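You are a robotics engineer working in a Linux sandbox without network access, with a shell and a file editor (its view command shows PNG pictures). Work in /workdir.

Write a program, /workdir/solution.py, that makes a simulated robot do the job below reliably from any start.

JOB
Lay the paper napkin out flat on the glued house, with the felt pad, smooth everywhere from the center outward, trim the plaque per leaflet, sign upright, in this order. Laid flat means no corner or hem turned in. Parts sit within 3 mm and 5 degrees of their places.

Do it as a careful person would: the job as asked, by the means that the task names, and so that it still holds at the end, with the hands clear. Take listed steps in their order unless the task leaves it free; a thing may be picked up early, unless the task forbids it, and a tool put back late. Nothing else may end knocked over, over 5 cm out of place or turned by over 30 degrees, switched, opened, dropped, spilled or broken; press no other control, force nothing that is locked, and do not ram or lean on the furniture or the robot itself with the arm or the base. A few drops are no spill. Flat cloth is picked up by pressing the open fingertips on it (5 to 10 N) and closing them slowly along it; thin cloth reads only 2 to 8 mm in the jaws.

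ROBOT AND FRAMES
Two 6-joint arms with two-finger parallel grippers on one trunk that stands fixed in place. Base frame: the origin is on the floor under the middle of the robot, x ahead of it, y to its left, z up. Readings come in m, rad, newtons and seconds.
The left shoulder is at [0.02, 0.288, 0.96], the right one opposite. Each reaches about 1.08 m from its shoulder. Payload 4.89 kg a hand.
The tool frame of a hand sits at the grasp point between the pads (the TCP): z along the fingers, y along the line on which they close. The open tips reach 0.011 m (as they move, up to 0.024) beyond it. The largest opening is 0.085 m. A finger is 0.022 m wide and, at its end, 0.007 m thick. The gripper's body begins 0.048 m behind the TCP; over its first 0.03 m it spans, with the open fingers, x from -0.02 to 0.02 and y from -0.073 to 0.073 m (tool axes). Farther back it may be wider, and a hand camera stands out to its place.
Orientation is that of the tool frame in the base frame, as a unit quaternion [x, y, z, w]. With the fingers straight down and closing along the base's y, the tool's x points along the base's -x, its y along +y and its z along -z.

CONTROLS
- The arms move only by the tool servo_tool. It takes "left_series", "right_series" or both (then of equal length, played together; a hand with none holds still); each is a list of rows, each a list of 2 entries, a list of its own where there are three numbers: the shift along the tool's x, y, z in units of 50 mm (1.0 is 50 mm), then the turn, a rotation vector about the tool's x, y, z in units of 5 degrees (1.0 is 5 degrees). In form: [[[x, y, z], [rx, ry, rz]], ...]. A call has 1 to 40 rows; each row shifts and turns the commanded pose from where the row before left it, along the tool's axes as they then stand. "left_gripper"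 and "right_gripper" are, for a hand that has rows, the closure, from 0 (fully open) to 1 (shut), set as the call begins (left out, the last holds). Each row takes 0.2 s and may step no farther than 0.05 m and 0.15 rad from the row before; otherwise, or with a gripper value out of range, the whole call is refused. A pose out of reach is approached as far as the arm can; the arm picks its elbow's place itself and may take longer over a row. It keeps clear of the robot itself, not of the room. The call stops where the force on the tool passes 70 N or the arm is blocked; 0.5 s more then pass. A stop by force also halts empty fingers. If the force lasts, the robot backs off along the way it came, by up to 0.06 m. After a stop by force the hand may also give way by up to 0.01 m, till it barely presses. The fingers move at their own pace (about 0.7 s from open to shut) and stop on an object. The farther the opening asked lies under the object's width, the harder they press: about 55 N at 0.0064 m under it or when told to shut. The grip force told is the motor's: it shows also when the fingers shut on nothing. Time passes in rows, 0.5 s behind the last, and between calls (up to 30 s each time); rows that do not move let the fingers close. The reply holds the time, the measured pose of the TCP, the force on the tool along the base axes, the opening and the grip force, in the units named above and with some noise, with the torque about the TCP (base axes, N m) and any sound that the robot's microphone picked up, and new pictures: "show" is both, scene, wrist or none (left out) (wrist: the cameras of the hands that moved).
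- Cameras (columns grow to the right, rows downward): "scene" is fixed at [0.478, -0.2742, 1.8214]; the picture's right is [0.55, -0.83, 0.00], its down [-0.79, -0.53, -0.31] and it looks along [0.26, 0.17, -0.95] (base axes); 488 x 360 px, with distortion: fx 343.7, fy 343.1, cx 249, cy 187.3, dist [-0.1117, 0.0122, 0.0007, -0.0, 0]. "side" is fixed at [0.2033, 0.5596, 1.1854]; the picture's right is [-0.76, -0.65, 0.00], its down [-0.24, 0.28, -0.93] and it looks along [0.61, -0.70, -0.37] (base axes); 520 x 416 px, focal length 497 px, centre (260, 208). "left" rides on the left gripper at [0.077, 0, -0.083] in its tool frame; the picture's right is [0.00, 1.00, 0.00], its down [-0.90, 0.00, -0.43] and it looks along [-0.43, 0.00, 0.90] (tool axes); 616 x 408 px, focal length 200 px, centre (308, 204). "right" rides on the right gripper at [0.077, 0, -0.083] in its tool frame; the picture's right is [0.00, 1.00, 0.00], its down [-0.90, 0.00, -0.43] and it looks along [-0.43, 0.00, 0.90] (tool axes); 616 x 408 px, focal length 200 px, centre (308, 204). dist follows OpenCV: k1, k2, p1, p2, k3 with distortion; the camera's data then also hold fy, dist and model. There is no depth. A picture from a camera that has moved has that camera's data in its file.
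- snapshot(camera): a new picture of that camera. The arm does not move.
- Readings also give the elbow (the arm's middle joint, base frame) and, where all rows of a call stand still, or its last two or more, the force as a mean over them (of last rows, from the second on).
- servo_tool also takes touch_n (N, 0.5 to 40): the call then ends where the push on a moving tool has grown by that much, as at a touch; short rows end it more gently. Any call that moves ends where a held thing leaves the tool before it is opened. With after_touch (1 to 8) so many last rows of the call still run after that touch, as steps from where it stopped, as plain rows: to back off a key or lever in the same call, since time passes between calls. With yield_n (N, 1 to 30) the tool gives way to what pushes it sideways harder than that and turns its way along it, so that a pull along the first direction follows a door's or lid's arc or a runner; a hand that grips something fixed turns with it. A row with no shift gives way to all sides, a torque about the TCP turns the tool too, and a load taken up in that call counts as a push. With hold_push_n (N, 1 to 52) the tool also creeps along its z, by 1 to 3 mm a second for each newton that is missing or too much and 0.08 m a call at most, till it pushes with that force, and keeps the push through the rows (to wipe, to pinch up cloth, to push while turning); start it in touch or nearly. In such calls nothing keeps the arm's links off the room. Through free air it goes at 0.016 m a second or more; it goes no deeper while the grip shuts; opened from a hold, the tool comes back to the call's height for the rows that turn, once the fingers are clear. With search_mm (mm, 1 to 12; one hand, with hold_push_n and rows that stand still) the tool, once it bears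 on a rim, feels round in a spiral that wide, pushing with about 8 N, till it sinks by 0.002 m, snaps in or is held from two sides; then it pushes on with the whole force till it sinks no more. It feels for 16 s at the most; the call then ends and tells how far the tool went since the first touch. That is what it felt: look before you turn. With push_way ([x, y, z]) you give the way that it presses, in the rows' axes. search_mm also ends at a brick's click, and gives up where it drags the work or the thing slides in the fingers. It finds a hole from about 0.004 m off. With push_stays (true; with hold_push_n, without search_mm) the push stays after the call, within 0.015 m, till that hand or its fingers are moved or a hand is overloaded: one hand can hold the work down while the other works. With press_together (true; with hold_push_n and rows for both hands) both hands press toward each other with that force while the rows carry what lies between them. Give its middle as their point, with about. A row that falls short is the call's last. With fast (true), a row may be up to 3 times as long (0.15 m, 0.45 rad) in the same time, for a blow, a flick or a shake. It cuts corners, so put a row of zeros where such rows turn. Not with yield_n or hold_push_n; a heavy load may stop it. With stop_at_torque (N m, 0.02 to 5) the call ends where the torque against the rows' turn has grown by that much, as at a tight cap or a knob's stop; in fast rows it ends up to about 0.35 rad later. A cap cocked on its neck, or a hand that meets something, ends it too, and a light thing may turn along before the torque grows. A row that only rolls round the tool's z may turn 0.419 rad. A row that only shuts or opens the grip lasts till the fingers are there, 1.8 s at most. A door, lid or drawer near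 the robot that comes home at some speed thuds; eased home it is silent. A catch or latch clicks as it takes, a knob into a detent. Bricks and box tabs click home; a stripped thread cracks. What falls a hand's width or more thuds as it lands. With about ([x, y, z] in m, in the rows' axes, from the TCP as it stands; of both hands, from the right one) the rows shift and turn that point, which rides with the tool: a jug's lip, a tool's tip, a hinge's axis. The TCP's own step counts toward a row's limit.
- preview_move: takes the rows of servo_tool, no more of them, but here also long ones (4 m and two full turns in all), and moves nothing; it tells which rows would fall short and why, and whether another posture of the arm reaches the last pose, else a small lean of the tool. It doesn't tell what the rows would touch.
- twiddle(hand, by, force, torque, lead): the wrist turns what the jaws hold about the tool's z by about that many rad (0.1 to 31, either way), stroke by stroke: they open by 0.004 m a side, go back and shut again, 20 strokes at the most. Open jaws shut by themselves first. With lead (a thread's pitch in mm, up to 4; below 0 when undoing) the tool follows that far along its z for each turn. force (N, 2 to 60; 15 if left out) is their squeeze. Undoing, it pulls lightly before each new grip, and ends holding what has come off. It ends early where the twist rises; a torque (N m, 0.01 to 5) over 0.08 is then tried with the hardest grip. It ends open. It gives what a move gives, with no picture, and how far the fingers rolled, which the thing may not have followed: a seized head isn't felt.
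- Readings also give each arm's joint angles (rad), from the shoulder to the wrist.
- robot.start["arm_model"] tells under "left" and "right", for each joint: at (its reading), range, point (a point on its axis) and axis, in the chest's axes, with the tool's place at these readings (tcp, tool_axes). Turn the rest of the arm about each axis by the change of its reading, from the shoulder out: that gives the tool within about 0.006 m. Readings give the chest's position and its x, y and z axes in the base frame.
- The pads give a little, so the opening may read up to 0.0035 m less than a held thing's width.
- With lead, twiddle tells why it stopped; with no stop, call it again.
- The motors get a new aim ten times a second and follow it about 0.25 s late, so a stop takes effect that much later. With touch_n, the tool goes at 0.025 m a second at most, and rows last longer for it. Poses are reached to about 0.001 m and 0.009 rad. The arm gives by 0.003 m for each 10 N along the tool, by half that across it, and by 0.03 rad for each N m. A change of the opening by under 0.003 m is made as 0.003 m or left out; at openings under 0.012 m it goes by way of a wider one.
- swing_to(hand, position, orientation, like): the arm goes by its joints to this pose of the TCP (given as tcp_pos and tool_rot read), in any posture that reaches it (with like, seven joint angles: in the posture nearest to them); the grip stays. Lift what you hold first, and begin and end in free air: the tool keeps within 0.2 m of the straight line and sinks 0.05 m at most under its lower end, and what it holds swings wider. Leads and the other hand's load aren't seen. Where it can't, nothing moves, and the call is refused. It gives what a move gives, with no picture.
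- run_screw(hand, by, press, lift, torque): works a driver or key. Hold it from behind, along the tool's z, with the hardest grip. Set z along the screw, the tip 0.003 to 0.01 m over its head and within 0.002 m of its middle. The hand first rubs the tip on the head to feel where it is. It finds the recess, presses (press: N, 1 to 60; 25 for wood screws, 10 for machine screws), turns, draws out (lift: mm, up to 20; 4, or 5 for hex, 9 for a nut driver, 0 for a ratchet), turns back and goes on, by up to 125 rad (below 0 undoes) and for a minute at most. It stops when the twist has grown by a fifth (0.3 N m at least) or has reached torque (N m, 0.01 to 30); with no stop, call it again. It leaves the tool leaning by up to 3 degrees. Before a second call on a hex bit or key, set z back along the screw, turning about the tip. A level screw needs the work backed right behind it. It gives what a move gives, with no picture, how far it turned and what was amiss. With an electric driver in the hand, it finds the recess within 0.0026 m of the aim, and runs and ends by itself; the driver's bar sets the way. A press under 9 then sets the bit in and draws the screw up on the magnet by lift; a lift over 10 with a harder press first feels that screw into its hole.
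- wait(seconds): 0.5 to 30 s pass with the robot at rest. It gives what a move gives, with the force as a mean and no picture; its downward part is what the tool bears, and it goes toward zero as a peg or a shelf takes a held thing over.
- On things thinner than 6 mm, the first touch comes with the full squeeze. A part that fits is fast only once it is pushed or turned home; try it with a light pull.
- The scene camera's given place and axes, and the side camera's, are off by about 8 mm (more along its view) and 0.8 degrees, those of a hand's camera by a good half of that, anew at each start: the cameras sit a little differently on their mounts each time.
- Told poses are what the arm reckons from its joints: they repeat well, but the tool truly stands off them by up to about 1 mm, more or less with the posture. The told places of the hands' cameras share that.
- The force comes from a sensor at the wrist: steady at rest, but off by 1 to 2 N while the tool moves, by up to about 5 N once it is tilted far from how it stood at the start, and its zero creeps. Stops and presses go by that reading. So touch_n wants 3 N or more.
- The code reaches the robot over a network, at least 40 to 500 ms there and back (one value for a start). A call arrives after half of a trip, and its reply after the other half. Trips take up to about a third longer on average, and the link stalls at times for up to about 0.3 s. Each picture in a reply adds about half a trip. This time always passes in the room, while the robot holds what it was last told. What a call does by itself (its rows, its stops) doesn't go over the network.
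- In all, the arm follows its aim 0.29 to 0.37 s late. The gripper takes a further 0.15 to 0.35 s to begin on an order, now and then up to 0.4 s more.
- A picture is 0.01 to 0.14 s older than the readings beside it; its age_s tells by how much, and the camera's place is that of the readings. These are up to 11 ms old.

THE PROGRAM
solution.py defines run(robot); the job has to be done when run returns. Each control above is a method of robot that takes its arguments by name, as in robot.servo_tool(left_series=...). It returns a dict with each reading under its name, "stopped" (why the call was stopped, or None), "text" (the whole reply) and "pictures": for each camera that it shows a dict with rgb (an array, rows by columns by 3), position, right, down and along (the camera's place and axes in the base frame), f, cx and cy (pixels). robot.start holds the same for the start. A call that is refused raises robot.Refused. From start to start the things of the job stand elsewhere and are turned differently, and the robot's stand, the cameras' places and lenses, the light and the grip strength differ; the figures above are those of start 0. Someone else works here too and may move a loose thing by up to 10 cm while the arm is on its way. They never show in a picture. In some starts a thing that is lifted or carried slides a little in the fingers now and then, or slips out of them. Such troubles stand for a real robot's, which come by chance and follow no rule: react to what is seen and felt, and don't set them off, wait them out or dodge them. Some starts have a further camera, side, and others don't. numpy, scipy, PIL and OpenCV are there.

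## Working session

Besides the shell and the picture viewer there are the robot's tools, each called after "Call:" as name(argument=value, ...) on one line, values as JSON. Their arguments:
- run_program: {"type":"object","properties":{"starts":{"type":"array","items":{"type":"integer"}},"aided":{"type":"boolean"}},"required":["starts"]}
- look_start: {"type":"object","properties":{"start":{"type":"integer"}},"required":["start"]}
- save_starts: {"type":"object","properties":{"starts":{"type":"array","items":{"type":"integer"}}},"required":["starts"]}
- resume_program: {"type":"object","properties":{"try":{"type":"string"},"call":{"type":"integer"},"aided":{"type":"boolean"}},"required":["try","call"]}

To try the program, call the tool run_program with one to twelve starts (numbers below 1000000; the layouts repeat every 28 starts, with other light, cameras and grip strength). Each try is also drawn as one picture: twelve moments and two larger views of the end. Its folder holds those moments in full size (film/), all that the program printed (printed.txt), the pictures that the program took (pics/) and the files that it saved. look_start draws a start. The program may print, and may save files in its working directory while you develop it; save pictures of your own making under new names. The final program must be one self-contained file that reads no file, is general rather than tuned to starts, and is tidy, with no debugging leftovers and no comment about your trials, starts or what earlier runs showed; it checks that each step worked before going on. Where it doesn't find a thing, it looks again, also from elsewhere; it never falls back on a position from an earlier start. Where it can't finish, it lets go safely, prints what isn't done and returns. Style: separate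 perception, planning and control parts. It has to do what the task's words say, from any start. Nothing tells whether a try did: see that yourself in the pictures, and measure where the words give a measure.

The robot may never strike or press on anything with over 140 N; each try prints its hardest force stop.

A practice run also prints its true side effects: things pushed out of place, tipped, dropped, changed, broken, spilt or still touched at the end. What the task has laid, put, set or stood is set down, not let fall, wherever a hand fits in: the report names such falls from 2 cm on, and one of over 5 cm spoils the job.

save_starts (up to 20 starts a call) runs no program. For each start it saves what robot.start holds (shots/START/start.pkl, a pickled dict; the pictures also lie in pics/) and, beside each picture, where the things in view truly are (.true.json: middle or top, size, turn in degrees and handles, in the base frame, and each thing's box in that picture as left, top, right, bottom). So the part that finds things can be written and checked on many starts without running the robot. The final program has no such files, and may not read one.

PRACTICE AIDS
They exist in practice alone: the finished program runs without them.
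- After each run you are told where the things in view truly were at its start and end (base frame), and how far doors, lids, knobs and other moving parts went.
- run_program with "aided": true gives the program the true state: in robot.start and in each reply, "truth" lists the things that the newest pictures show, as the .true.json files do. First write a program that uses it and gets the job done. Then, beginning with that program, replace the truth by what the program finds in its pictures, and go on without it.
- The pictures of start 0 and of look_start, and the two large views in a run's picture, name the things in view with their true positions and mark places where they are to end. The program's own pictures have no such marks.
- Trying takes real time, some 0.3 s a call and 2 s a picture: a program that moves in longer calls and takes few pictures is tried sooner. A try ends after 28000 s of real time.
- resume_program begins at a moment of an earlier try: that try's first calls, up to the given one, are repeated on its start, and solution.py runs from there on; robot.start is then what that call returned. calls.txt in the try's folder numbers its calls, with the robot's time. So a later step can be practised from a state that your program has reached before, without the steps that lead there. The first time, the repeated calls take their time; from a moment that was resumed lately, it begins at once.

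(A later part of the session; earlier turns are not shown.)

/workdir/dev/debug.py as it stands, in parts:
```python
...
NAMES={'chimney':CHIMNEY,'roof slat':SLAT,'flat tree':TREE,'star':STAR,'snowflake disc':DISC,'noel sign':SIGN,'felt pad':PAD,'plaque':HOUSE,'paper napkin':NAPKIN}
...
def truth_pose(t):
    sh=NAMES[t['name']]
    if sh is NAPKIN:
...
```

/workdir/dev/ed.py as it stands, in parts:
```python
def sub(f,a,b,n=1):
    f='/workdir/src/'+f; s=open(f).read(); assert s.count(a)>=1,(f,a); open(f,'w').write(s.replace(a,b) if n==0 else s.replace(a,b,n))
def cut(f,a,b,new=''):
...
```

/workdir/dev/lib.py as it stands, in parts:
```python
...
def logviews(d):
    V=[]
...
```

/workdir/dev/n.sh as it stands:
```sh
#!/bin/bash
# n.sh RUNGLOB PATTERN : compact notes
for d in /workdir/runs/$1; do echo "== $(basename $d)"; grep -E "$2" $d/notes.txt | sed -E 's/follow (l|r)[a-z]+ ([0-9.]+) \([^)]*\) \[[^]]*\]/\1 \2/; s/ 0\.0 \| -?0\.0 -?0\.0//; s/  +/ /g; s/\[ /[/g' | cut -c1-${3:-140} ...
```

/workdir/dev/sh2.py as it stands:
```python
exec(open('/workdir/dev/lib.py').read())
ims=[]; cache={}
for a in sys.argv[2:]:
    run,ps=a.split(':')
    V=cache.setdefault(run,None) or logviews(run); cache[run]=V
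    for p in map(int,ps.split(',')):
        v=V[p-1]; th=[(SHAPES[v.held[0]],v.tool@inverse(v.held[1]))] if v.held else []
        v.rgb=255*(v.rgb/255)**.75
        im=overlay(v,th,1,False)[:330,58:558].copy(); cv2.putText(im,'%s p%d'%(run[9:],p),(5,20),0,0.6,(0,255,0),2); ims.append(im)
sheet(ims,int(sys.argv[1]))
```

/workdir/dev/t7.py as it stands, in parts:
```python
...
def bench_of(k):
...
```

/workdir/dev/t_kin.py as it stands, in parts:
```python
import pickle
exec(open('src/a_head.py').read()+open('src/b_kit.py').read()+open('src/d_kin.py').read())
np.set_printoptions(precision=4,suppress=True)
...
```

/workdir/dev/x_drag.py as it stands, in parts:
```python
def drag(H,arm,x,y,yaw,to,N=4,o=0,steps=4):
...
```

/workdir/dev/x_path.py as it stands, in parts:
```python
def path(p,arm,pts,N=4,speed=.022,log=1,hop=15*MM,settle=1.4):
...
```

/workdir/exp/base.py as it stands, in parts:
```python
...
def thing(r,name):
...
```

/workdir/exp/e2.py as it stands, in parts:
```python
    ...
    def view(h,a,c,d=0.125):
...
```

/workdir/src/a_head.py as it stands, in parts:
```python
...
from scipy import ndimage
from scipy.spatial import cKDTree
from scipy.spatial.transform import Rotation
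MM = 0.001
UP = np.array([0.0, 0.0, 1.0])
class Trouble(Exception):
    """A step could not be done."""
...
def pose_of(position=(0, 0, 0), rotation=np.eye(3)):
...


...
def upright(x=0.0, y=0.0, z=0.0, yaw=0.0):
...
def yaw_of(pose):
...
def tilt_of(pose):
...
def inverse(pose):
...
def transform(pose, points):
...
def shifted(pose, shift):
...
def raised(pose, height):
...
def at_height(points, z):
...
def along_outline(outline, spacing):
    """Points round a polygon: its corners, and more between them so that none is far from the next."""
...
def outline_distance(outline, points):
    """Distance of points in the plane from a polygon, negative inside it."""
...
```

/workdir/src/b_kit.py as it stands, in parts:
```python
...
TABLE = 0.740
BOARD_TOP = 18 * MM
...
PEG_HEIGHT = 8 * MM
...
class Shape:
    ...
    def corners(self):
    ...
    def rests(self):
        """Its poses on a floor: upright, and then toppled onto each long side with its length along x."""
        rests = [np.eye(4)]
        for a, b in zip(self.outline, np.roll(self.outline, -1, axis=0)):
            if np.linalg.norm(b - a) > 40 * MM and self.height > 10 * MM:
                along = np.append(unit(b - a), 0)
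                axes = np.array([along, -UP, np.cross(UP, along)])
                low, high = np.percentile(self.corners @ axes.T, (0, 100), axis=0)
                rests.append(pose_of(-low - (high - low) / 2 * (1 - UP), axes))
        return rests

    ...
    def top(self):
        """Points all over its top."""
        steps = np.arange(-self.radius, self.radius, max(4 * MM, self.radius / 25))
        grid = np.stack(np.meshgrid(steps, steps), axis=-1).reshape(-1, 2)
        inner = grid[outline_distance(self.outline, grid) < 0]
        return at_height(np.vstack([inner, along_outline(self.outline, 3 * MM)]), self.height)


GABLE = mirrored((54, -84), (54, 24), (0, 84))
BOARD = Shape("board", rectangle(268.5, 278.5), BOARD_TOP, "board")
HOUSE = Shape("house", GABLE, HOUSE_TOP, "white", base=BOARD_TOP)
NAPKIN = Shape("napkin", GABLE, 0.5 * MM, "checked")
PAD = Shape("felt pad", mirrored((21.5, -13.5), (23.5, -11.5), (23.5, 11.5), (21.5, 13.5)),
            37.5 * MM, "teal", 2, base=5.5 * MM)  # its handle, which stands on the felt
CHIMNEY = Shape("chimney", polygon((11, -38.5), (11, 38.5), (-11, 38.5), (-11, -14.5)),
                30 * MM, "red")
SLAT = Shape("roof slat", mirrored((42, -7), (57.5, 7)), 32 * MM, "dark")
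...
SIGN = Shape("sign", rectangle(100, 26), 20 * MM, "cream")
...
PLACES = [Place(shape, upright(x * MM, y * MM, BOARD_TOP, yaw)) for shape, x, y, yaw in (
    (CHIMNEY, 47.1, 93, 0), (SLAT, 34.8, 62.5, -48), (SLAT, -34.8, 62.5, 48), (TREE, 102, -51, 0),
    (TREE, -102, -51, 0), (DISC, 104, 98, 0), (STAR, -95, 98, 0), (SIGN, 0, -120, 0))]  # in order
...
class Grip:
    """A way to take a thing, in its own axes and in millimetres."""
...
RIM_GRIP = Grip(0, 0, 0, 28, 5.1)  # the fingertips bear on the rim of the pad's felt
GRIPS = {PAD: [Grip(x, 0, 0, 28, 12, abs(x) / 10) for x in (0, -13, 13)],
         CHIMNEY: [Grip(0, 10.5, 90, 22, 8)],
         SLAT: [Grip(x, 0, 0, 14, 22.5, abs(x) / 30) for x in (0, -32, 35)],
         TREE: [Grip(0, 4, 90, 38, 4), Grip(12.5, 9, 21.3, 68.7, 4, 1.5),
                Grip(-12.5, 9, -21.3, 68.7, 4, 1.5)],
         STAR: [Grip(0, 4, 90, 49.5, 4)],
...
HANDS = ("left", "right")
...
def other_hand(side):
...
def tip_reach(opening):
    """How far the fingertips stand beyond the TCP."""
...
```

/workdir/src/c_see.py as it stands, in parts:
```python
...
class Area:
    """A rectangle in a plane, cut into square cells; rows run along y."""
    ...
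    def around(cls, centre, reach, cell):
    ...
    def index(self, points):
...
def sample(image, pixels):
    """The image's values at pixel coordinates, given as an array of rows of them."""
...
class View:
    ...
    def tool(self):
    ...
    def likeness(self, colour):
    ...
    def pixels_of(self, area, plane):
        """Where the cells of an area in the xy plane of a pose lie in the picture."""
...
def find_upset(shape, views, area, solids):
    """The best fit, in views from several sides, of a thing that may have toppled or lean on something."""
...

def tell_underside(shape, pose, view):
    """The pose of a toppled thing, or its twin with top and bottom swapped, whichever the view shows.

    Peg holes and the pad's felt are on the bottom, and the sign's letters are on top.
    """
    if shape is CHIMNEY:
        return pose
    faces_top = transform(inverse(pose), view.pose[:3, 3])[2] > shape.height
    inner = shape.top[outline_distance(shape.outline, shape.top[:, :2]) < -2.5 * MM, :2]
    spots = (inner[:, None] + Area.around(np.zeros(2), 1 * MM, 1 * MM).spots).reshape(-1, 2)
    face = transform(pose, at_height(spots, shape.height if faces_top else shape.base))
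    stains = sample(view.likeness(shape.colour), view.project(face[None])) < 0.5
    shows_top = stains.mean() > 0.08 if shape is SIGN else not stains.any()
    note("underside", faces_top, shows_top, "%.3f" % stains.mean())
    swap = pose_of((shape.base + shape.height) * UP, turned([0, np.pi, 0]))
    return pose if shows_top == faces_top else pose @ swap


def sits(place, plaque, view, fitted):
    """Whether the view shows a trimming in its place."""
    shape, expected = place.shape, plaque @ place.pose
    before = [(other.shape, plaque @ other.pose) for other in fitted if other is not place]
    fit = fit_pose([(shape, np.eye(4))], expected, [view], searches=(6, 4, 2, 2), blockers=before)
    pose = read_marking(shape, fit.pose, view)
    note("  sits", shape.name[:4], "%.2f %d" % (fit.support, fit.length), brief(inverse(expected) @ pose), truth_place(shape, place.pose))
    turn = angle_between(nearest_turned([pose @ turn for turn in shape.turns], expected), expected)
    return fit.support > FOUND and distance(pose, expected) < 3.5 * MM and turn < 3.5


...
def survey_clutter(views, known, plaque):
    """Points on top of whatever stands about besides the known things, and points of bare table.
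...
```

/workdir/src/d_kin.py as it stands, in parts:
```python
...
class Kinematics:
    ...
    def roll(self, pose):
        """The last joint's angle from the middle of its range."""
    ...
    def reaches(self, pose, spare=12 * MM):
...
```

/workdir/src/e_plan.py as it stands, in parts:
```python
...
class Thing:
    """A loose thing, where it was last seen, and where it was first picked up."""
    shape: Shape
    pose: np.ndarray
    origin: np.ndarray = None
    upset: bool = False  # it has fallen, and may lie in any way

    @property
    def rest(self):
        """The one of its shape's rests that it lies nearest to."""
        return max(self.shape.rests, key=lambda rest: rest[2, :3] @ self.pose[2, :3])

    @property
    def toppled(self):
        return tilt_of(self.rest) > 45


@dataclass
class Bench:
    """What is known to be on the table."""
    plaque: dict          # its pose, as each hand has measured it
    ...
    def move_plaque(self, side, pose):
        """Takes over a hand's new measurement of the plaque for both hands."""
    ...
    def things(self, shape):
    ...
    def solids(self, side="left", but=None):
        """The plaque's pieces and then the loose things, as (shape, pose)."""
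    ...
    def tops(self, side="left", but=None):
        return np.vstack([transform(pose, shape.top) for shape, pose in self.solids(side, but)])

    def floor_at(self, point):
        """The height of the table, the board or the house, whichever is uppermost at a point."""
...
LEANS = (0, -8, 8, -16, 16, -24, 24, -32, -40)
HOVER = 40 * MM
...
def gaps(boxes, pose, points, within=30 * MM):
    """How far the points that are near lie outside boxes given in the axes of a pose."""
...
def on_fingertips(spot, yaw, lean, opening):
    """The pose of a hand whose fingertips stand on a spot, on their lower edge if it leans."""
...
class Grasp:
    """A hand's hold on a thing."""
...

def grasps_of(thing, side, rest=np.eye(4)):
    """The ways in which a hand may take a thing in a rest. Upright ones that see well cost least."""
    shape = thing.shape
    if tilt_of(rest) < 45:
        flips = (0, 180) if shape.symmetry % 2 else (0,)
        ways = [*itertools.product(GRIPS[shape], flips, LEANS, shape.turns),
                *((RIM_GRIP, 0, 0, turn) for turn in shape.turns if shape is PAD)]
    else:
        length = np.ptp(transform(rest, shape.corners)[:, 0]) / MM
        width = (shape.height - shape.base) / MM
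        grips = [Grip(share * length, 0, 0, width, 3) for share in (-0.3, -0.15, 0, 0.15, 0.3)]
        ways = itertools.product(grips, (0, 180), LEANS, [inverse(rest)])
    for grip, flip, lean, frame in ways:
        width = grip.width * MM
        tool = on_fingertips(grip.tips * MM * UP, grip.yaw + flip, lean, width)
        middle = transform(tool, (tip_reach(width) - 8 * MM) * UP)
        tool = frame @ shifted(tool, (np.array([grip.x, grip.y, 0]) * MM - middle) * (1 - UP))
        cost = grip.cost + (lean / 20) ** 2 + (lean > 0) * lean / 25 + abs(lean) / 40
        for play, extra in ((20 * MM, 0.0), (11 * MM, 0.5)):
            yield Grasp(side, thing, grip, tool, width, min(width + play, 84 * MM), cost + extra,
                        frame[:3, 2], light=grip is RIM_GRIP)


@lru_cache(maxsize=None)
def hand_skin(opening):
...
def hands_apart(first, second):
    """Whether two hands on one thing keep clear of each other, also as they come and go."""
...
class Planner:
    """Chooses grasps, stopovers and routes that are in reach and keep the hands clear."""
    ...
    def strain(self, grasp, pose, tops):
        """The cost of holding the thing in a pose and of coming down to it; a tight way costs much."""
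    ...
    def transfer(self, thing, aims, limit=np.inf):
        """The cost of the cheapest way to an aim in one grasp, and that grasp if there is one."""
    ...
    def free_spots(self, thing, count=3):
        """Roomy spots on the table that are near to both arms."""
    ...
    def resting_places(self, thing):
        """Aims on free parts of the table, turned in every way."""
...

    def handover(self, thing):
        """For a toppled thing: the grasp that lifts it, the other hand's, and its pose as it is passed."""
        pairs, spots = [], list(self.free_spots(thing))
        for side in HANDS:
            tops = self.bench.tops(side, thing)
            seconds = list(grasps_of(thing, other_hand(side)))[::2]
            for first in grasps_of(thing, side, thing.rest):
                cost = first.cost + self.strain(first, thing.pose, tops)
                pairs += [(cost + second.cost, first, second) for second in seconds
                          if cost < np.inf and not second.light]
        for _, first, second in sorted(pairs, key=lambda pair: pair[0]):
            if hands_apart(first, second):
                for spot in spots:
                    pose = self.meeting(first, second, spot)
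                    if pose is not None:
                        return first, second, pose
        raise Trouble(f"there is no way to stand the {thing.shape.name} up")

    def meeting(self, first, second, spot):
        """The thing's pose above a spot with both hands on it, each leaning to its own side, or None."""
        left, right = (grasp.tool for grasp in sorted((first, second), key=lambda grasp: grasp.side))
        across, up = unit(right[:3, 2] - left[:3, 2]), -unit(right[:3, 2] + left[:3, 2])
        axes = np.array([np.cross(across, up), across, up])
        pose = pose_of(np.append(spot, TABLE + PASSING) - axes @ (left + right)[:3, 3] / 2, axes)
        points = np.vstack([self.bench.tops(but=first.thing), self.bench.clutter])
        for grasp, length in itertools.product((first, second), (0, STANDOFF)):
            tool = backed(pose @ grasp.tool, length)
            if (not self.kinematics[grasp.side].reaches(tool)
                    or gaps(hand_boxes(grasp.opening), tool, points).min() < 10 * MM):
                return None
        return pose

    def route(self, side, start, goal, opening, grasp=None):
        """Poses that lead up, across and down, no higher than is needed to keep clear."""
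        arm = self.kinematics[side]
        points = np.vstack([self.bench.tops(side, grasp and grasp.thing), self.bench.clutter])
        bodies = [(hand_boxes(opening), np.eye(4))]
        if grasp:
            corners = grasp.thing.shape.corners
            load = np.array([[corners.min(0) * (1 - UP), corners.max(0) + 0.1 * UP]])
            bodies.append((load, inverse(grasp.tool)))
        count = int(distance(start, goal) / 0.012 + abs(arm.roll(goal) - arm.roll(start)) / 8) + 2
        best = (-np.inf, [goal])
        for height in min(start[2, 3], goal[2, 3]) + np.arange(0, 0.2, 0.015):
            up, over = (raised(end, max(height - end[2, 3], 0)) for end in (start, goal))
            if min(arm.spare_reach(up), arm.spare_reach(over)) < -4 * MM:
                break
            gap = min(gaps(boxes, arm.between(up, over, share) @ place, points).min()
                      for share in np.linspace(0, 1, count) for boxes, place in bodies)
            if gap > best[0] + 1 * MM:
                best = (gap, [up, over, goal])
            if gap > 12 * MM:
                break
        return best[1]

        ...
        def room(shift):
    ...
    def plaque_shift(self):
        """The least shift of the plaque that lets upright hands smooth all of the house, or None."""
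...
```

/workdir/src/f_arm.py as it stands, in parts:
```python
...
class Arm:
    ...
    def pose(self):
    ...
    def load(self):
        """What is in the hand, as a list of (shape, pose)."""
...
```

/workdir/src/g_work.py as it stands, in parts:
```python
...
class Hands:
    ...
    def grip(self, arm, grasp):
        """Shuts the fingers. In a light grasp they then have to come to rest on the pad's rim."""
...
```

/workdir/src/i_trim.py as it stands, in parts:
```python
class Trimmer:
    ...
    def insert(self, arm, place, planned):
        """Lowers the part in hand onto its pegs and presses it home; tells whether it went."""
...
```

View /workdir/v/a.png

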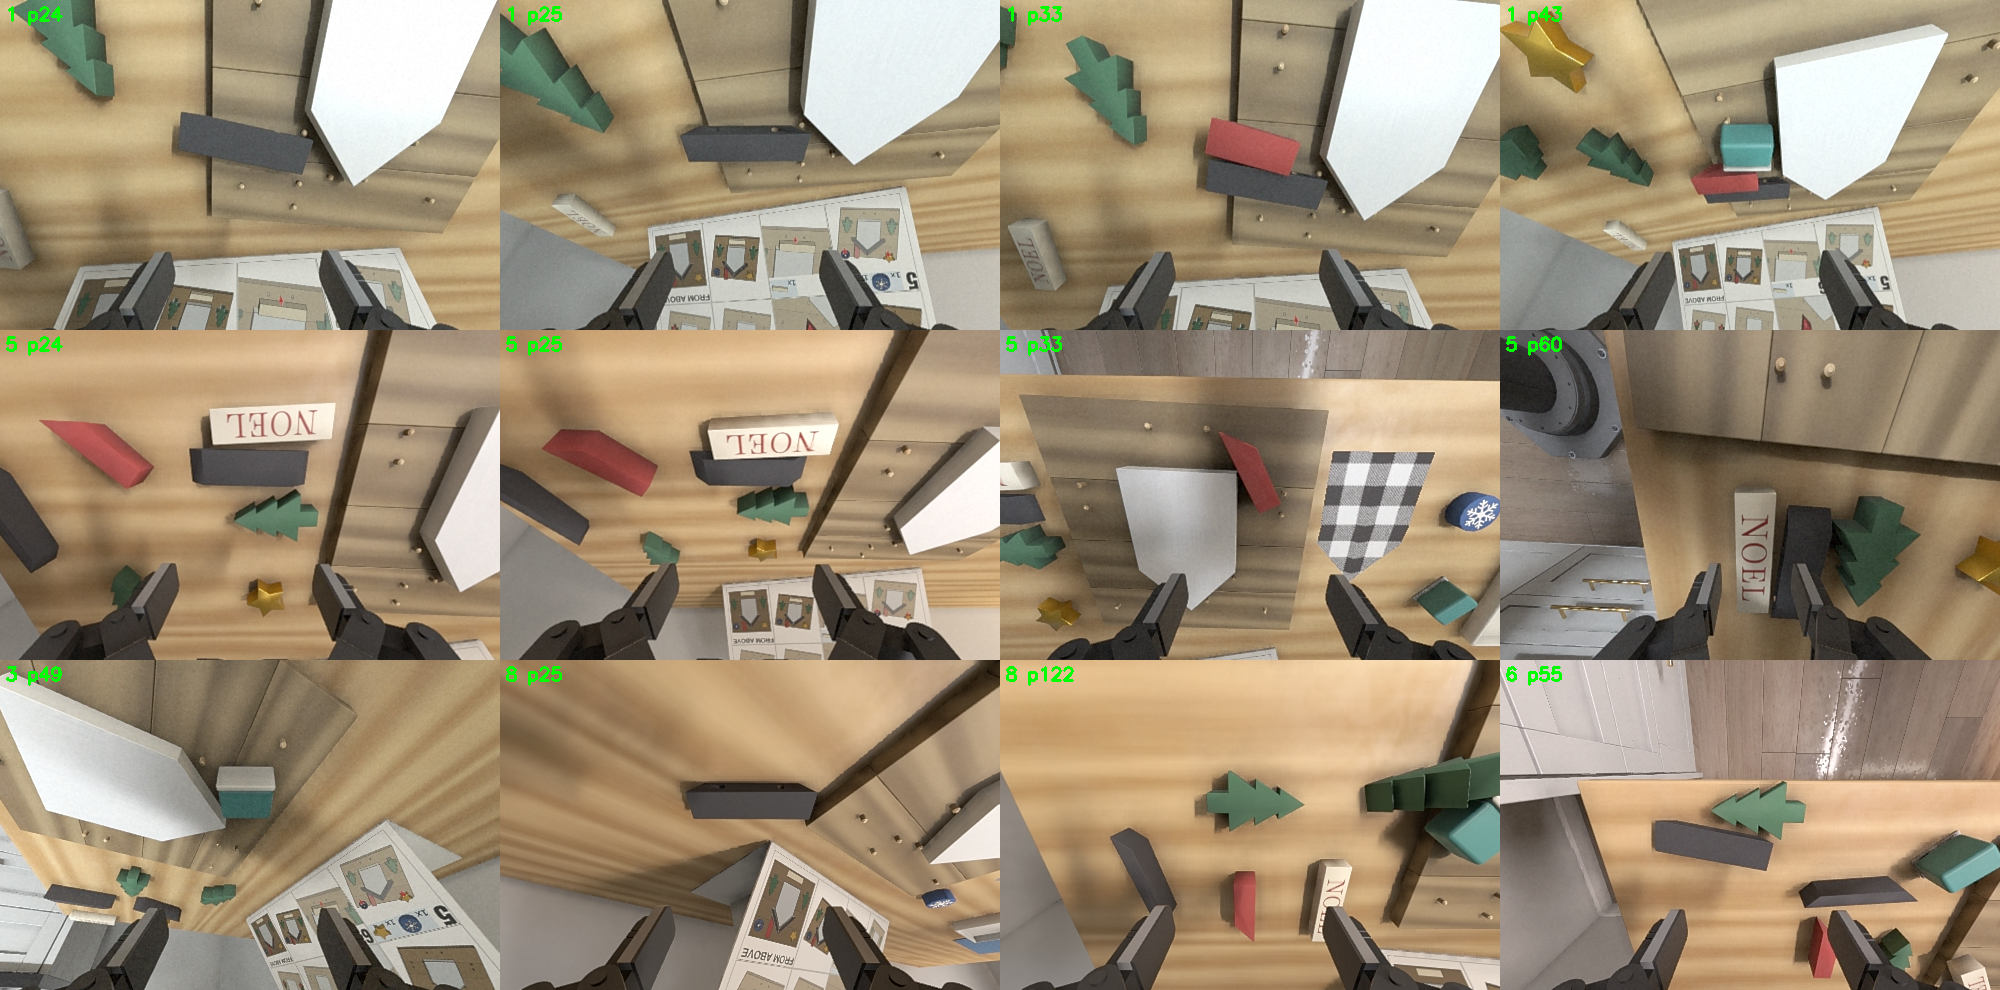

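```bash
cd /workdir && cat > dev/t23.py <<'E'
exec(open('dev/t7.py').read().split("if __name__")[0])
def note(*a): pass
def scatter(k,rng,sh):
    """a random fall of a part on the way to its place"""
    B,T=bench_of(k); pl=Planner(B,K)
    for _ in range(3):
        s=pl.plaque_shift()
        if s is None: break
        B.move_plaque('left',shifted(B.plaque['left'],s))
    idx=rng.choice([i for i,p in enumerate(PLACES) if p.shape is sh])
    for p in PLACES[:idx]: B.loose.remove(B.things(p.shape)[0]); B.fitted.append(p)
    th=B.things(sh)[0]; goal=B.plaque['left']@PLACES[idx].pose; old=th.pose
    for _ in range(200):
        u=rng.uniform(0,1)**1.5; xy=old[:2,3]+u*(goal-old)[:2,3]+rng.normal(0,.015,2)
        rest=sh.rests[rng.integers(1,len(sh.rests))] if sh in (SLAT,CHIMNEY) and rng.random()<.8 else np.eye(4)
        z=B.floor_at([*xy,0]); th.pose=upright(*xy,z,rng.uniform(-180,180))@rest
        pts=B.tops(but=th); pts=pts[pts[:,2]>z+.002]; c=sh.corners
        if gaps(np.array([[c.min(0)-[0,0,0],c.max(0)]]),th.pose,np.vstack([at_height(pts[:,:2],z+.005)])).min()>0: break
    th.upset=True
    return B,pl,th,PLACES[idx],z
if __name__=='__main__':
    rng=np.random.default_rng(1); t=time.time()
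    for sh in (SLAT,CHIMNEY):
        out=[]
        for k in range(28):
            B,pl,th,place,z=scatter(k,rng,sh)
            if th.toppled:
                n=sum(pl.strain(g,th.pose,B.tops(side,th))<np.inf for side in HANDS for g in grasps_of(th,side,th.rest))
                try: pl.handover(th); r='ok'
                except Trouble: r='NO(%d x%.2f)'%(n,th.pose[0,3])
            else: r='up' if pl.transfer(th,pl.resting_places(th))[1] else 'NOUP'
            out.append('%d%s:%s'%(k,'tbh'[round((z-TABLE)/.019)],r))
        print(sh.name,' '.join(out),'%.0fs'%(time.time()-t))
E
python3 dev/t23.py
```

```text
roof slat 0b:ok 1b:ok 2t:ok 3t:ok 4b:ok 5t:ok 6b:up 7h:ok 8t:up 9t:ok 10t:ok 11t:ok 12t:ok 13t:ok 14b:ok 15t:ok 16b:up 17t:ok 18t:up 19t:ok 20b:up 21t:ok 22t:ok 23t:ok 24t:ok 25t:ok 26t:ok 27b:ok 25s
chimney 0b:ok 1t:ok 2t:ok 3t:ok 4t:ok 5b:up 6b:ok 7t:ok 8t:ok 9t:up 10b:ok 11t:ok 12b:ok 13b:ok 14t:ok 15t:ok 16b:ok 17t:up 18b:NO(24 x0.84) 19t:ok 20b:ok 21t:ok 22t:ok 23t:ok 24b:ok 25t:up 26t:ok 27b:ok 51s
```

```bash
cd /workdir && cat > dev/t24.py <<'E'
exec(open('dev/t7.py').read().split("if __name__")[0])
def note(*a): pass
def truth_error(*a): return ''
for run,k,ps,sh in (('080_start1',1,(22,23,24),SLAT),('080_start0',0,(37,38,39),SLAT),('080_start5',5,(22,23,24),SLAT),('080_start5',5,(31,32,33),CHIMNEY)):
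    V=logviews(run); B,T=bench_of(k); pl=Planner(B,K); vs=[V[p-1] for p in ps]
    t=[t for t in vs[-1].truth if NAMES.get(t['name']) is sh]; t=max(t,key=lambda t:t['tilt'])
    th=min(B.things(sh),key=lambda th:np.linalg.norm(th.pose[:2,3]-t['centre'][:2]))
    f=find_upset(sh,vs,Area.around(np.array(t['centre']),.1,.002),B.solids(but=th)); th.pose=f.pose
    mid=transform(f.pose,sh.corners.mean(0))
    print(run,'%.2f'%f.support,mid.round(3),t['centre'],'tilt %.0f'%tilt_of(f.pose),t['tilt'],'low %.3f'%transform(f.pose,sh.corners)[:,2].min())
    for side in HANDS:
        G=[(g,pl.strain(g,th.pose,B.tops(side,th))) for g in grasps_of(th,side,th.rest)]
        print(' ',side,sum(K[side].reaches(raised(th.pose@g.tool,HOVER),.001) for g,c in G),sorted({(round(g.grip.x),round(np.degrees(np.arcsin(np.clip(g.tool[:3,0]@g.up,-1,1))))) for g,c in G if c<np.inf})[:30])
    if th.toppled:
        try: pl.handover(th); print('  ok')
        except Trouble as e: print('  ',e)
E
python3 dev/t24.py
```

```text
080_start1 0.82 [ 0.855 -0.11   0.765] [0.852, -0.11, 0.765] tilt 90 90 low 0.758
  left 32 [(-34, -24), (-34, 24), (-34, 32), (-34, 40), (-17, -24), (-17, 24), (-17, 32), (-17, 40), (0, -24), (0, 24), (0, 32), (0, 40), (17, 32), (17, 40), (34, 32), (34, 40)]
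  right 154 [(-34, -24), (-34, -16), (-34, -8), (-34, 0), (-34, 8), (-34, 16), (-34, 24), (-34, 32), (-34, 40), (-17, -24), (-17, -16), (-17, -8), (-17, 0), (-17, 8), (-17, 16), (-17, 24), (-17, 32), (-17, 40), (0, -24), (0, -16), (0, -8), (0, 0), (0, 8), (0, 16), (0, 24), (0, 32), (0, 40), (17, -24), (17, -16), (17, -8)]
  ok
080_start0 0.96 [0.896 0.163 0.747] [0.897, 0.161, 0.747] tilt 90 90 low 0.740
  left 116 [(-34, -24), (-34, -16), (-34, -8), (-34, 0), (-34, 8), (-34, 16), (-34, 24), (-34, 32), (-34, 40), (-17, -24), (-17, -16), (-17, -8), (-17, 0), (-17, 8), (-17, 16), (-17, 24), (-17, 32), (-17, 40), (0, -24), (0, -16), (0, -8), (0, 0), (0, 8), (0, 16), (0, 24), (0, 32), (0, 40), (17, -24), (17, -16), (17, -8)]
  right 0 []
  ok
080_start5 0.83 [ 0.728 -0.22   0.747] [0.727, -0.219, 0.747] tilt 90 90 low 0.740
  left 84 []
  right 180 []
   there is no way to stand the roof slat up
080_start5 0.84 [0.684 0.086 0.773] [0.678, 0.083, 0.773] tilt 0 0 low 0.758
  left 36 []
  right 12 []
```

```bash
cd /workdir && cat >> dev/t7.py <<'E'
E
python3 - <<'E'
s=open('/workdir/dev/t7.py').read()
s=s.replace("if __name__=='__main__':","""def real_bench(k,V=None):
    import os
    B,T=bench_of(k); f='/workdir/exp/clutter%d.pkl'%k
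    if not os.path.exists(f):
        run=[d for d in sorted(glob.glob('/workdir/runs/0[78]*_start*')) if int(d.split('start')[1])%28==k and os.path.exists(d+'/log.pkl') and len(pickle.load(open(d+'/log.pkl','rb')))>16]
        if not run: return B,T
        V=logviews(run[-1].split('/')[-1]); P=B.plaque['left']
        known=[(BOARD,P),(HOUSE,P),(NAPKIN,truth_pose(T['paper napkin']))]+[(t.shape,t.pose) for t in B.loose]
        pickle.dump(survey_clutter(V[:6],known,P),open(f,'wb'))
    B.clutter,B.inland=pickle.load(open(f,'rb')); return B,T
if __name__=='__main__':""")
open('/workdir/dev/t7.py','w').write(s)
E
cat > dev/t25.py <<'E'
exec(open('dev/t7.py').read().split("if __name__")[0])
for k in range(28):
    B,T=real_bench(k); pl=Planner(B,K); B.loose.append(Thing(NAPKIN,truth_pose(T['paper napkin'])))
    print(k,len(B.clutter),[tuple((s*100).round().astype(int).tolist()) for s in pl.free_spots(B.things(SLAT)[0])],end='; ')
E
python3 dev/t25.py; sed -i 's/B,T=bench_of(k)/B,T=real_bench(k)/' dev/t23.py dev/t24.py; python3 dev/t24.py | grep -v '^  [lr]'
```

```text
0 7670 [(92, 17), (101, 25), (100, 12)]; 1 7153 [(91, -24), (97, 22), (97, 33)]; 2 6835 [(91, -20), (67, -31), (102, 31)]; 3 6855 [(93, 27), (88, -31), (101, 19)]; 4 6797 [(67, -22), (93, 23), (97, 32)]; 5 7134 [(93, 25), (103, 25), (82, -29)]; 6 7128 [(68, -20), (77, -29), (93, -26)]; 7 8217 [(92, 22), (99, 14), (103, 24)]; 8 7132 [(67, -42), (89, -23), (89, 32)]; 9 6597 [(68, -20), (67, -42), (93, 24)]; 10 6950 [(98, 22), (78, -21), (98, 33)]; 11 1 [(61, -26), (80, 33), (61, 48)]; 12 1 [(61, -33), (61, 34), (61, 48)]; 13 6949 [(88, 31), (68, -37), (83, -46)]; 14 1 [(61, -22), (61, -12), (62, 15)]; 15 7433 [(105, 18), (108, 28), (101, -27)]; 16 1 [(61, 48), (103, -1), (61, -22)]; 17 1 [(62, -26), (61, 30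), (100, 2)]; 18 1 [(61, 34), (102, 0), (61, 48)]; 19 1 [(61, -22), (61, -12), (61, -1)]; 20 1 [(61, -33), (61, -15), (61, -43)]; 21 6992 [(93, 24), (86, 32), (81, -46)]; 22 6943 [(67, -30), (88, 31), (75, -38)]; 23 1 [(61, -22), (61, 34), (61, 48)]; 24 1 [(61, -26), (61, 30), (102, 0)]; 25 7325 [(93, 20), (85, 28), (100, 30)]; 26 6862 [(68, -38), (90, 29), (92, -32)]; 27 1 [(61, -40), (61, 34), (61, 48)]; 080_start1 0.82 [ 0.855 -0.11   0.765] [0.852, -0.11, 0.765] tilt 90 90 low 0.758
  ok
080_start0 0.96 [0.896 0.163 0.747] [0.897, 0.161, 0.747] tilt 90 90 low 0.740
  ok
080_start5 0.83 [ 0.728 -0.22   0.747] [0.727, -0.219, 0.747] tilt 90 90 low 0.740
   there is no way to stand the roof slat up
080_start5 0.84 [0.684 0.086 0.773] [0.678, 0.083, 0.773] tilt 0 0 low 0.758
```

```bash
cd /workdir && dev/n.sh '080_start4' 'DROP|again|upset|THUD' 130 | awk '/DROPPED felt/,/DROPPED sign/' | head -8; python3 dev/sh2.py 3 080_start4:52,53,56; dev/n.sh '080_start[279]' 'PRINT|TROUB|swivel' 110; dev/n.sh '080_start[12][01]' 'PRINT|TROUB|swivel' 110
```

```text
 321 p52 DROPPED felt pad
 324 p53 again felt pad [('0.09 t0', '[27.9 80.6 -48.0 yaw64.8 tilt45]')]
 345 p59 again felt pad []
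 353 p60 again felt pad []
 374 p66 again felt pad []
 382 p67 again felt pad []
 403 p73 again felt pad []
 411 p74 again felt pad []
== 080_start2
 90 p18 swivel left 90 [array([-0., 18.]), array([-0., 36.])] cost 73
 182 p23 PRINT 0.69 flaw 0.57 (1.6 -2.1 -2.5)
 488 p30 PRINT 0.72 flaw 0.71 (1.9 -1.4 -3.0)
 490 p31 PRINT 0.72 flaw 0.72 (1.6 -1.1 -3.0)
 659 p43 PRINT 0.75 flaw 0.42 (0.9 -1.4 -2.7)
== 080_start7
 102 p19 swivel left 90 [array([36., 18.]), array([72., 36.])] cost 129
 195 p24 PRINT 0.58 flaw 0.62 (-1.8 -1.9 -2.8)
 438 p31 PRINT 0.56 flaw 0.66 (-1.7 -1.3 -2.0)
 632 p43 PRINT 0.54 flaw 0.45 (-1.4 -1.6 -1.8)
== 080_start9
 83 p18 swivel left 90 [array([132. , -0.5]), array([132.1, 35.5])] cost 206
 204 p23 PRINT 0.61 flaw 0.52 (-3.0 0.3 -0.2)
 500 p30 PRINT 0.68 flaw 0.50 (-2.7 1.0 0.7)
 669 p42 PRINT 0.71 flaw 0.40 (-2.7 1.0 0.7)
== 080_start10
 100 p19 swivel left 180 [array([0., 0.]), array([-0., 24.])] cost 144
 201 p24 PRINT 0.67 flaw 0.62 (-1.1 -1.3 -3.5)
 515 p31 PRINT 0.68 flaw 0.50 (0.4 0.3 -3.0)
 694 p43 PRINT 0.76 flaw 0.39 (-0.0 -0.3 -3.5)
== 080_start21
 65 p17 swivel left 0 [array([48., 12.]), array([96. , 23.9])] cost 178
 168 p22 PRINT 0.75 flaw 0.53 (-0.2 -3.3 -1.5)
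 439 p29 PRINT 0.66 flaw 0.49 (-0.3 -2.0 -0.3)
 598 p41 PRINT 0.65 flaw 0.54 (-0.0 -2.0 0.0)
```

View /workdir/v/a.png

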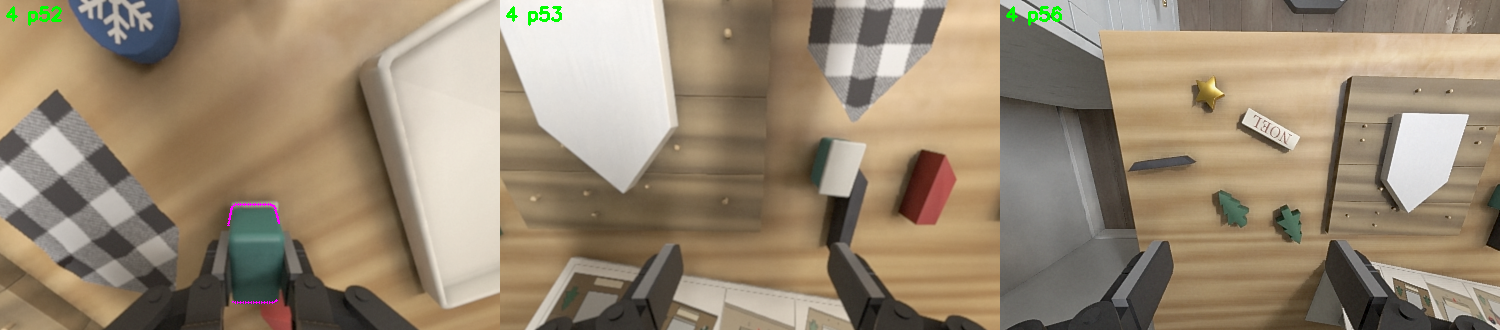

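```bash
cd /workdir && cat dev/ed.py && cp -r src src_old_1000 && cat > /tmp/e1.py <<'E'
import sys; sys.path.insert(0,'/workdir/dev')
def sub(f,a,b):
    p='/workdir/src/'+f; s=open(p).read(); assert s.count(a)==1,(f,a[:60],s.count(a)); open(p,'w').write(s.replace(a,b))
def cut(f,a,b,new=''):
    p='/workdir/src/'+f; s=open(p).read(); assert s.count(a)==1,(f,a,s.count(a)); i=s.index(a); j=s.index(b,i+1); open(p,'w').write(s[:i]+new+s[j:]); return s[i:j]

# kit
sub('b_kit.py','''        for a, b in zip(self.outline, np.roll(self.outline, -1, axis=0)):
            if np.linalg.norm(b - a) > 40''','''        hull = self.outline[ConvexHull(self.outline).vertices]
        for a, b in zip(hull, np.roll(hull, -1, axis=0)):
            if np.linalg.norm(b - a) > 40''')
sub('a_head.py','import cKDTree','import ConvexHull, cKDTree')
sub('b_kit.py','''        return at_height(np.vstack([inner, along_outline(self.outline, 3 * MM)]), self.height)
''','''        return at_height(np.vstack([inner, along_outline(self.outline, 3 * MM)]), self.height)

    def upper_side(self, pose):
        """Points all over what shows of it from above when it has a pose."""
        levels = [1] if tilt_of(pose) < 10 else np.linspace(0, 1, 8)
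        return transform(pose, np.vstack([self.top * (1, 1, level) for level in levels]))
''')
sub('b_kit.py','CHIMNEY: [Grip(0, 10.5, 90, 22, 8)],','''CHIMNEY: [Grip(0, 10.5, 90, 22, 8), Grip(0, 10.5, 90, 22, 22, 3), Grip(0, 27, 90, 22, 8, 3),
                   Grip(0, -4, 90, 22, 8, 3)],''')

# perception
cut('c_see.py','def tell_underside','def sits','''def is_upside_down(grasp, pose, view):
    """Whether the view shows the bottom of a held thing where its top was thought to be.

    Peg holes and the pad's felt are on the bottom, and the sign's letters are on top.
    """
    shape = grasp.thing.shape
    area = Area.around(np.zeros(2), shape.radius, 1 * MM)
    spots = at_height(area.spots, shape.height)
    shown = ((outline_distance(shape.outline, area.spots) < -3 * MM)
             & (abs(transform(inverse(grasp.tool), spots)[:, 0]) > 16 * MM))
    pixels = view.pixels_of(area, pose @ upright(z=shape.height))
    if shape is PAD:
        return sample(view.likeness(shape.colour), pixels).ravel()[shown].mean() < 0.4
    light = sample(view.tint[..., 2], pixels).ravel()[shown]
    stains = np.mean(abs(light - np.median(light)) > 0.2)
    note("underside %.3f %.2f" % (stains, np.percentile(abs(light - np.median(light)), 99.5)))
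    return stains < 0.08 if shape is SIGN else shape is not CHIMNEY and stains > 0.004


''')

# planning
sub('e_plan.py','''    upset: bool = False  # it has fallen, and may lie in any way
''','''    upset: bool = False  # it has fallen, and may lie in any way
    misses: int = 0      # how often the fingers have been stopped on their way down beside it
''')
sub('e_plan.py','''        return tilt_of(self.rest) > 45
''','''        return tilt_of(self.rest) > 45

    @property
    def among_pegs(self):
        return abs(transform(self.pose, self.shape.corners)[:, 2].min() - TABLE - BOARD_TOP) < 10 * MM
''')
sub('e_plan.py','np.vstack([transform(pose, shape.top) for shape, pose in self.solids(side, but)])','np.vstack([shape.upper_side(pose) for shape, pose in self.solids(side, but)])')
cut('e_plan.py','def grasps_of','@lru_cache','''def grasps_of(thing, side, rest=np.eye(4)):
    """The ways in which a hand may take a thing in a rest. Upright ones that see well cost least."""
    shape, lowest = thing.shape, (PEG_HEIGHT / MM + 1.5) * thing.among_pegs
    if tilt_of(rest) < 45:
        flips = (0, 180) if shape.symmetry % 2 else (0,)
        ways = [*itertools.product(GRIPS[shape], flips, LEANS, shape.turns),
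                *((RIM_GRIP, 0, 0, turn) for turn in shape.turns if shape is PAD and not lowest)]
    else:
        length = np.ptp(transform(rest, shape.corners)[:, 0]) / MM
        grips = [Grip(share * length, shape.base / MM / 2, 0, shape.height / MM, 3)
                 for share in (-0.3, -0.15, 0, 0.15, 0.3)]
        ways = itertools.product(grips, (0, 180), LEANS, [inverse(rest)])
    for grip, flip, lean, frame in ways:
        width = grip.width * MM
        tool = on_fingertips(max(grip.tips, lowest) * MM * UP, grip.yaw + flip, lean, width)
        middle = transform(tool, (tip_reach(width) - 8 * MM) * UP)
        tool = frame @ shifted(tool, (np.array([grip.x, grip.y, 0]) * MM - middle) * (1 - UP))
        cost = grip.cost + (lean / 20) ** 2 + (lean > 0) * lean / 25 + abs(lean) / 40
        for play, extra in ((20 * MM, 0.0), (11 * MM, 0.5)):
            yield Grasp(side, thing, grip, tool, width, min(width + play, 84 * MM), cost + extra,
                        frame[:3, 2], light=grip is RIM_GRIP)


''')
cut('e_plan.py','    def handover','    def meeting','''    def liftings(self, thing):
        """All grasps that can take a thing as it lies, each after its cost."""
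        tops = {side: self.bench.tops(side, thing) for side in HANDS}
        options = [(grasp.cost + self.strain(grasp, thing.pose, tops[side]), grasp)
                   for side in HANDS for grasp in grasps_of(thing, side, thing.rest)]
        return [option for option in options if option[0] < np.inf]

    def handover(self, thing, liftings):
        """For a toppled thing: one of the liftings, the other hand's grasp and its pose as it is passed."""
        seconds = {side: list(grasps_of(thing, other_hand(side)))[::2] for side in HANDS}
        pairs = [(cost + second.cost, first, second) for cost, first in liftings
                 for second in seconds[first.side] if not second.light]
        spots = [*self.free_spots(thing), *((0.72, y) for y in (0.2, -0.2, 0))]
        for _, first, second in sorted(pairs, key=lambda pair: pair[0])[:3000]:
            for spot in spots if hands_apart(first, second) else ():
                pose = self.meeting(first, second, spot)
                if pose is not None:
                    return first, second, pose
        return None

''')
sub('e_plan.py','''    def route(self''','''    def drag(self, thing):
        """A hand, its opening and its two poses that slide a hemmed-in thing along its length to more room."""
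        corners = transform(thing.rest, thing.shape.corners)
        low, high = corners.min(0), corners.max(0)
        yaw, opening = 90 * int(np.argmax((high - low)[:2]) == 0), 0.25 * max(high - low)
        body = thing.pose @ inverse(thing.rest) @ pose_of((low + high) / 2)
        top = transform(body, (high - low) / 2 * UP)
        box = np.array([[low - high, high - low]]) / 2 - 3 * MM * np.array([[-1], [1]])
        others = np.vstack([self.bench.tops(but=thing), self.bench.clutter])
        others = at_height(others[others[:, 2] > top[2] - (high - low)[2] + 4 * MM, :2], body[2, 3])
        options = []
        for side, flip in itertools.product(HANDS, (0, 180)):
            start = on_fingertips(top, yaw_of(body) + yaw + flip, 0, opening)
            for length in np.arange(1, 8) * 20 * MM:
                shift = length * start[:3, 1]
                if (gaps(box, shifted(body, shift), others).min() < 0
                        or np.linalg.norm(self.bench.inland - (top + shift)[:2], axis=1).min() > 35 * MM):
                    break
                for turn in (0, 180):
                    poses = [shifted(start, k * shift) @ upright(yaw=turn) for k in (0, 1)]
                    if all(self.kinematics[side].reaches(raised(pose, HOVER), 1 * MM) for pose in poses):
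                        liftings = self.liftings(replace(thing, pose=shifted(thing.pose, shift)))
                        options.append((min((cost for cost, _ in liftings), default=99) + 20 * length, side, poses))
                        break
        if not options:
            raise Trouble(f"there is no way to take the {thing.shape.name}")
        return opening, *min(options, key=lambda option: option[0])[1:]

    def route(self''')
E
python3 /tmp/e1.py && echo ok
```

```text
def sub(f,a,b,n=1):
    f='/workdir/src/'+f; s=open(f).read(); assert s.count(a)>=1,(f,a); open(f,'w').write(s.replace(a,b) if n==0 else s.replace(a,b,n))
def cut(f,a,b,new=''):
    f='/workdir/src/'+f; s=open(f).read(); i=s.index(a); j=s.index(b,i+1) if b else len(s); open(f,'w').write(s[:i]+new+s[j:])
ok
```

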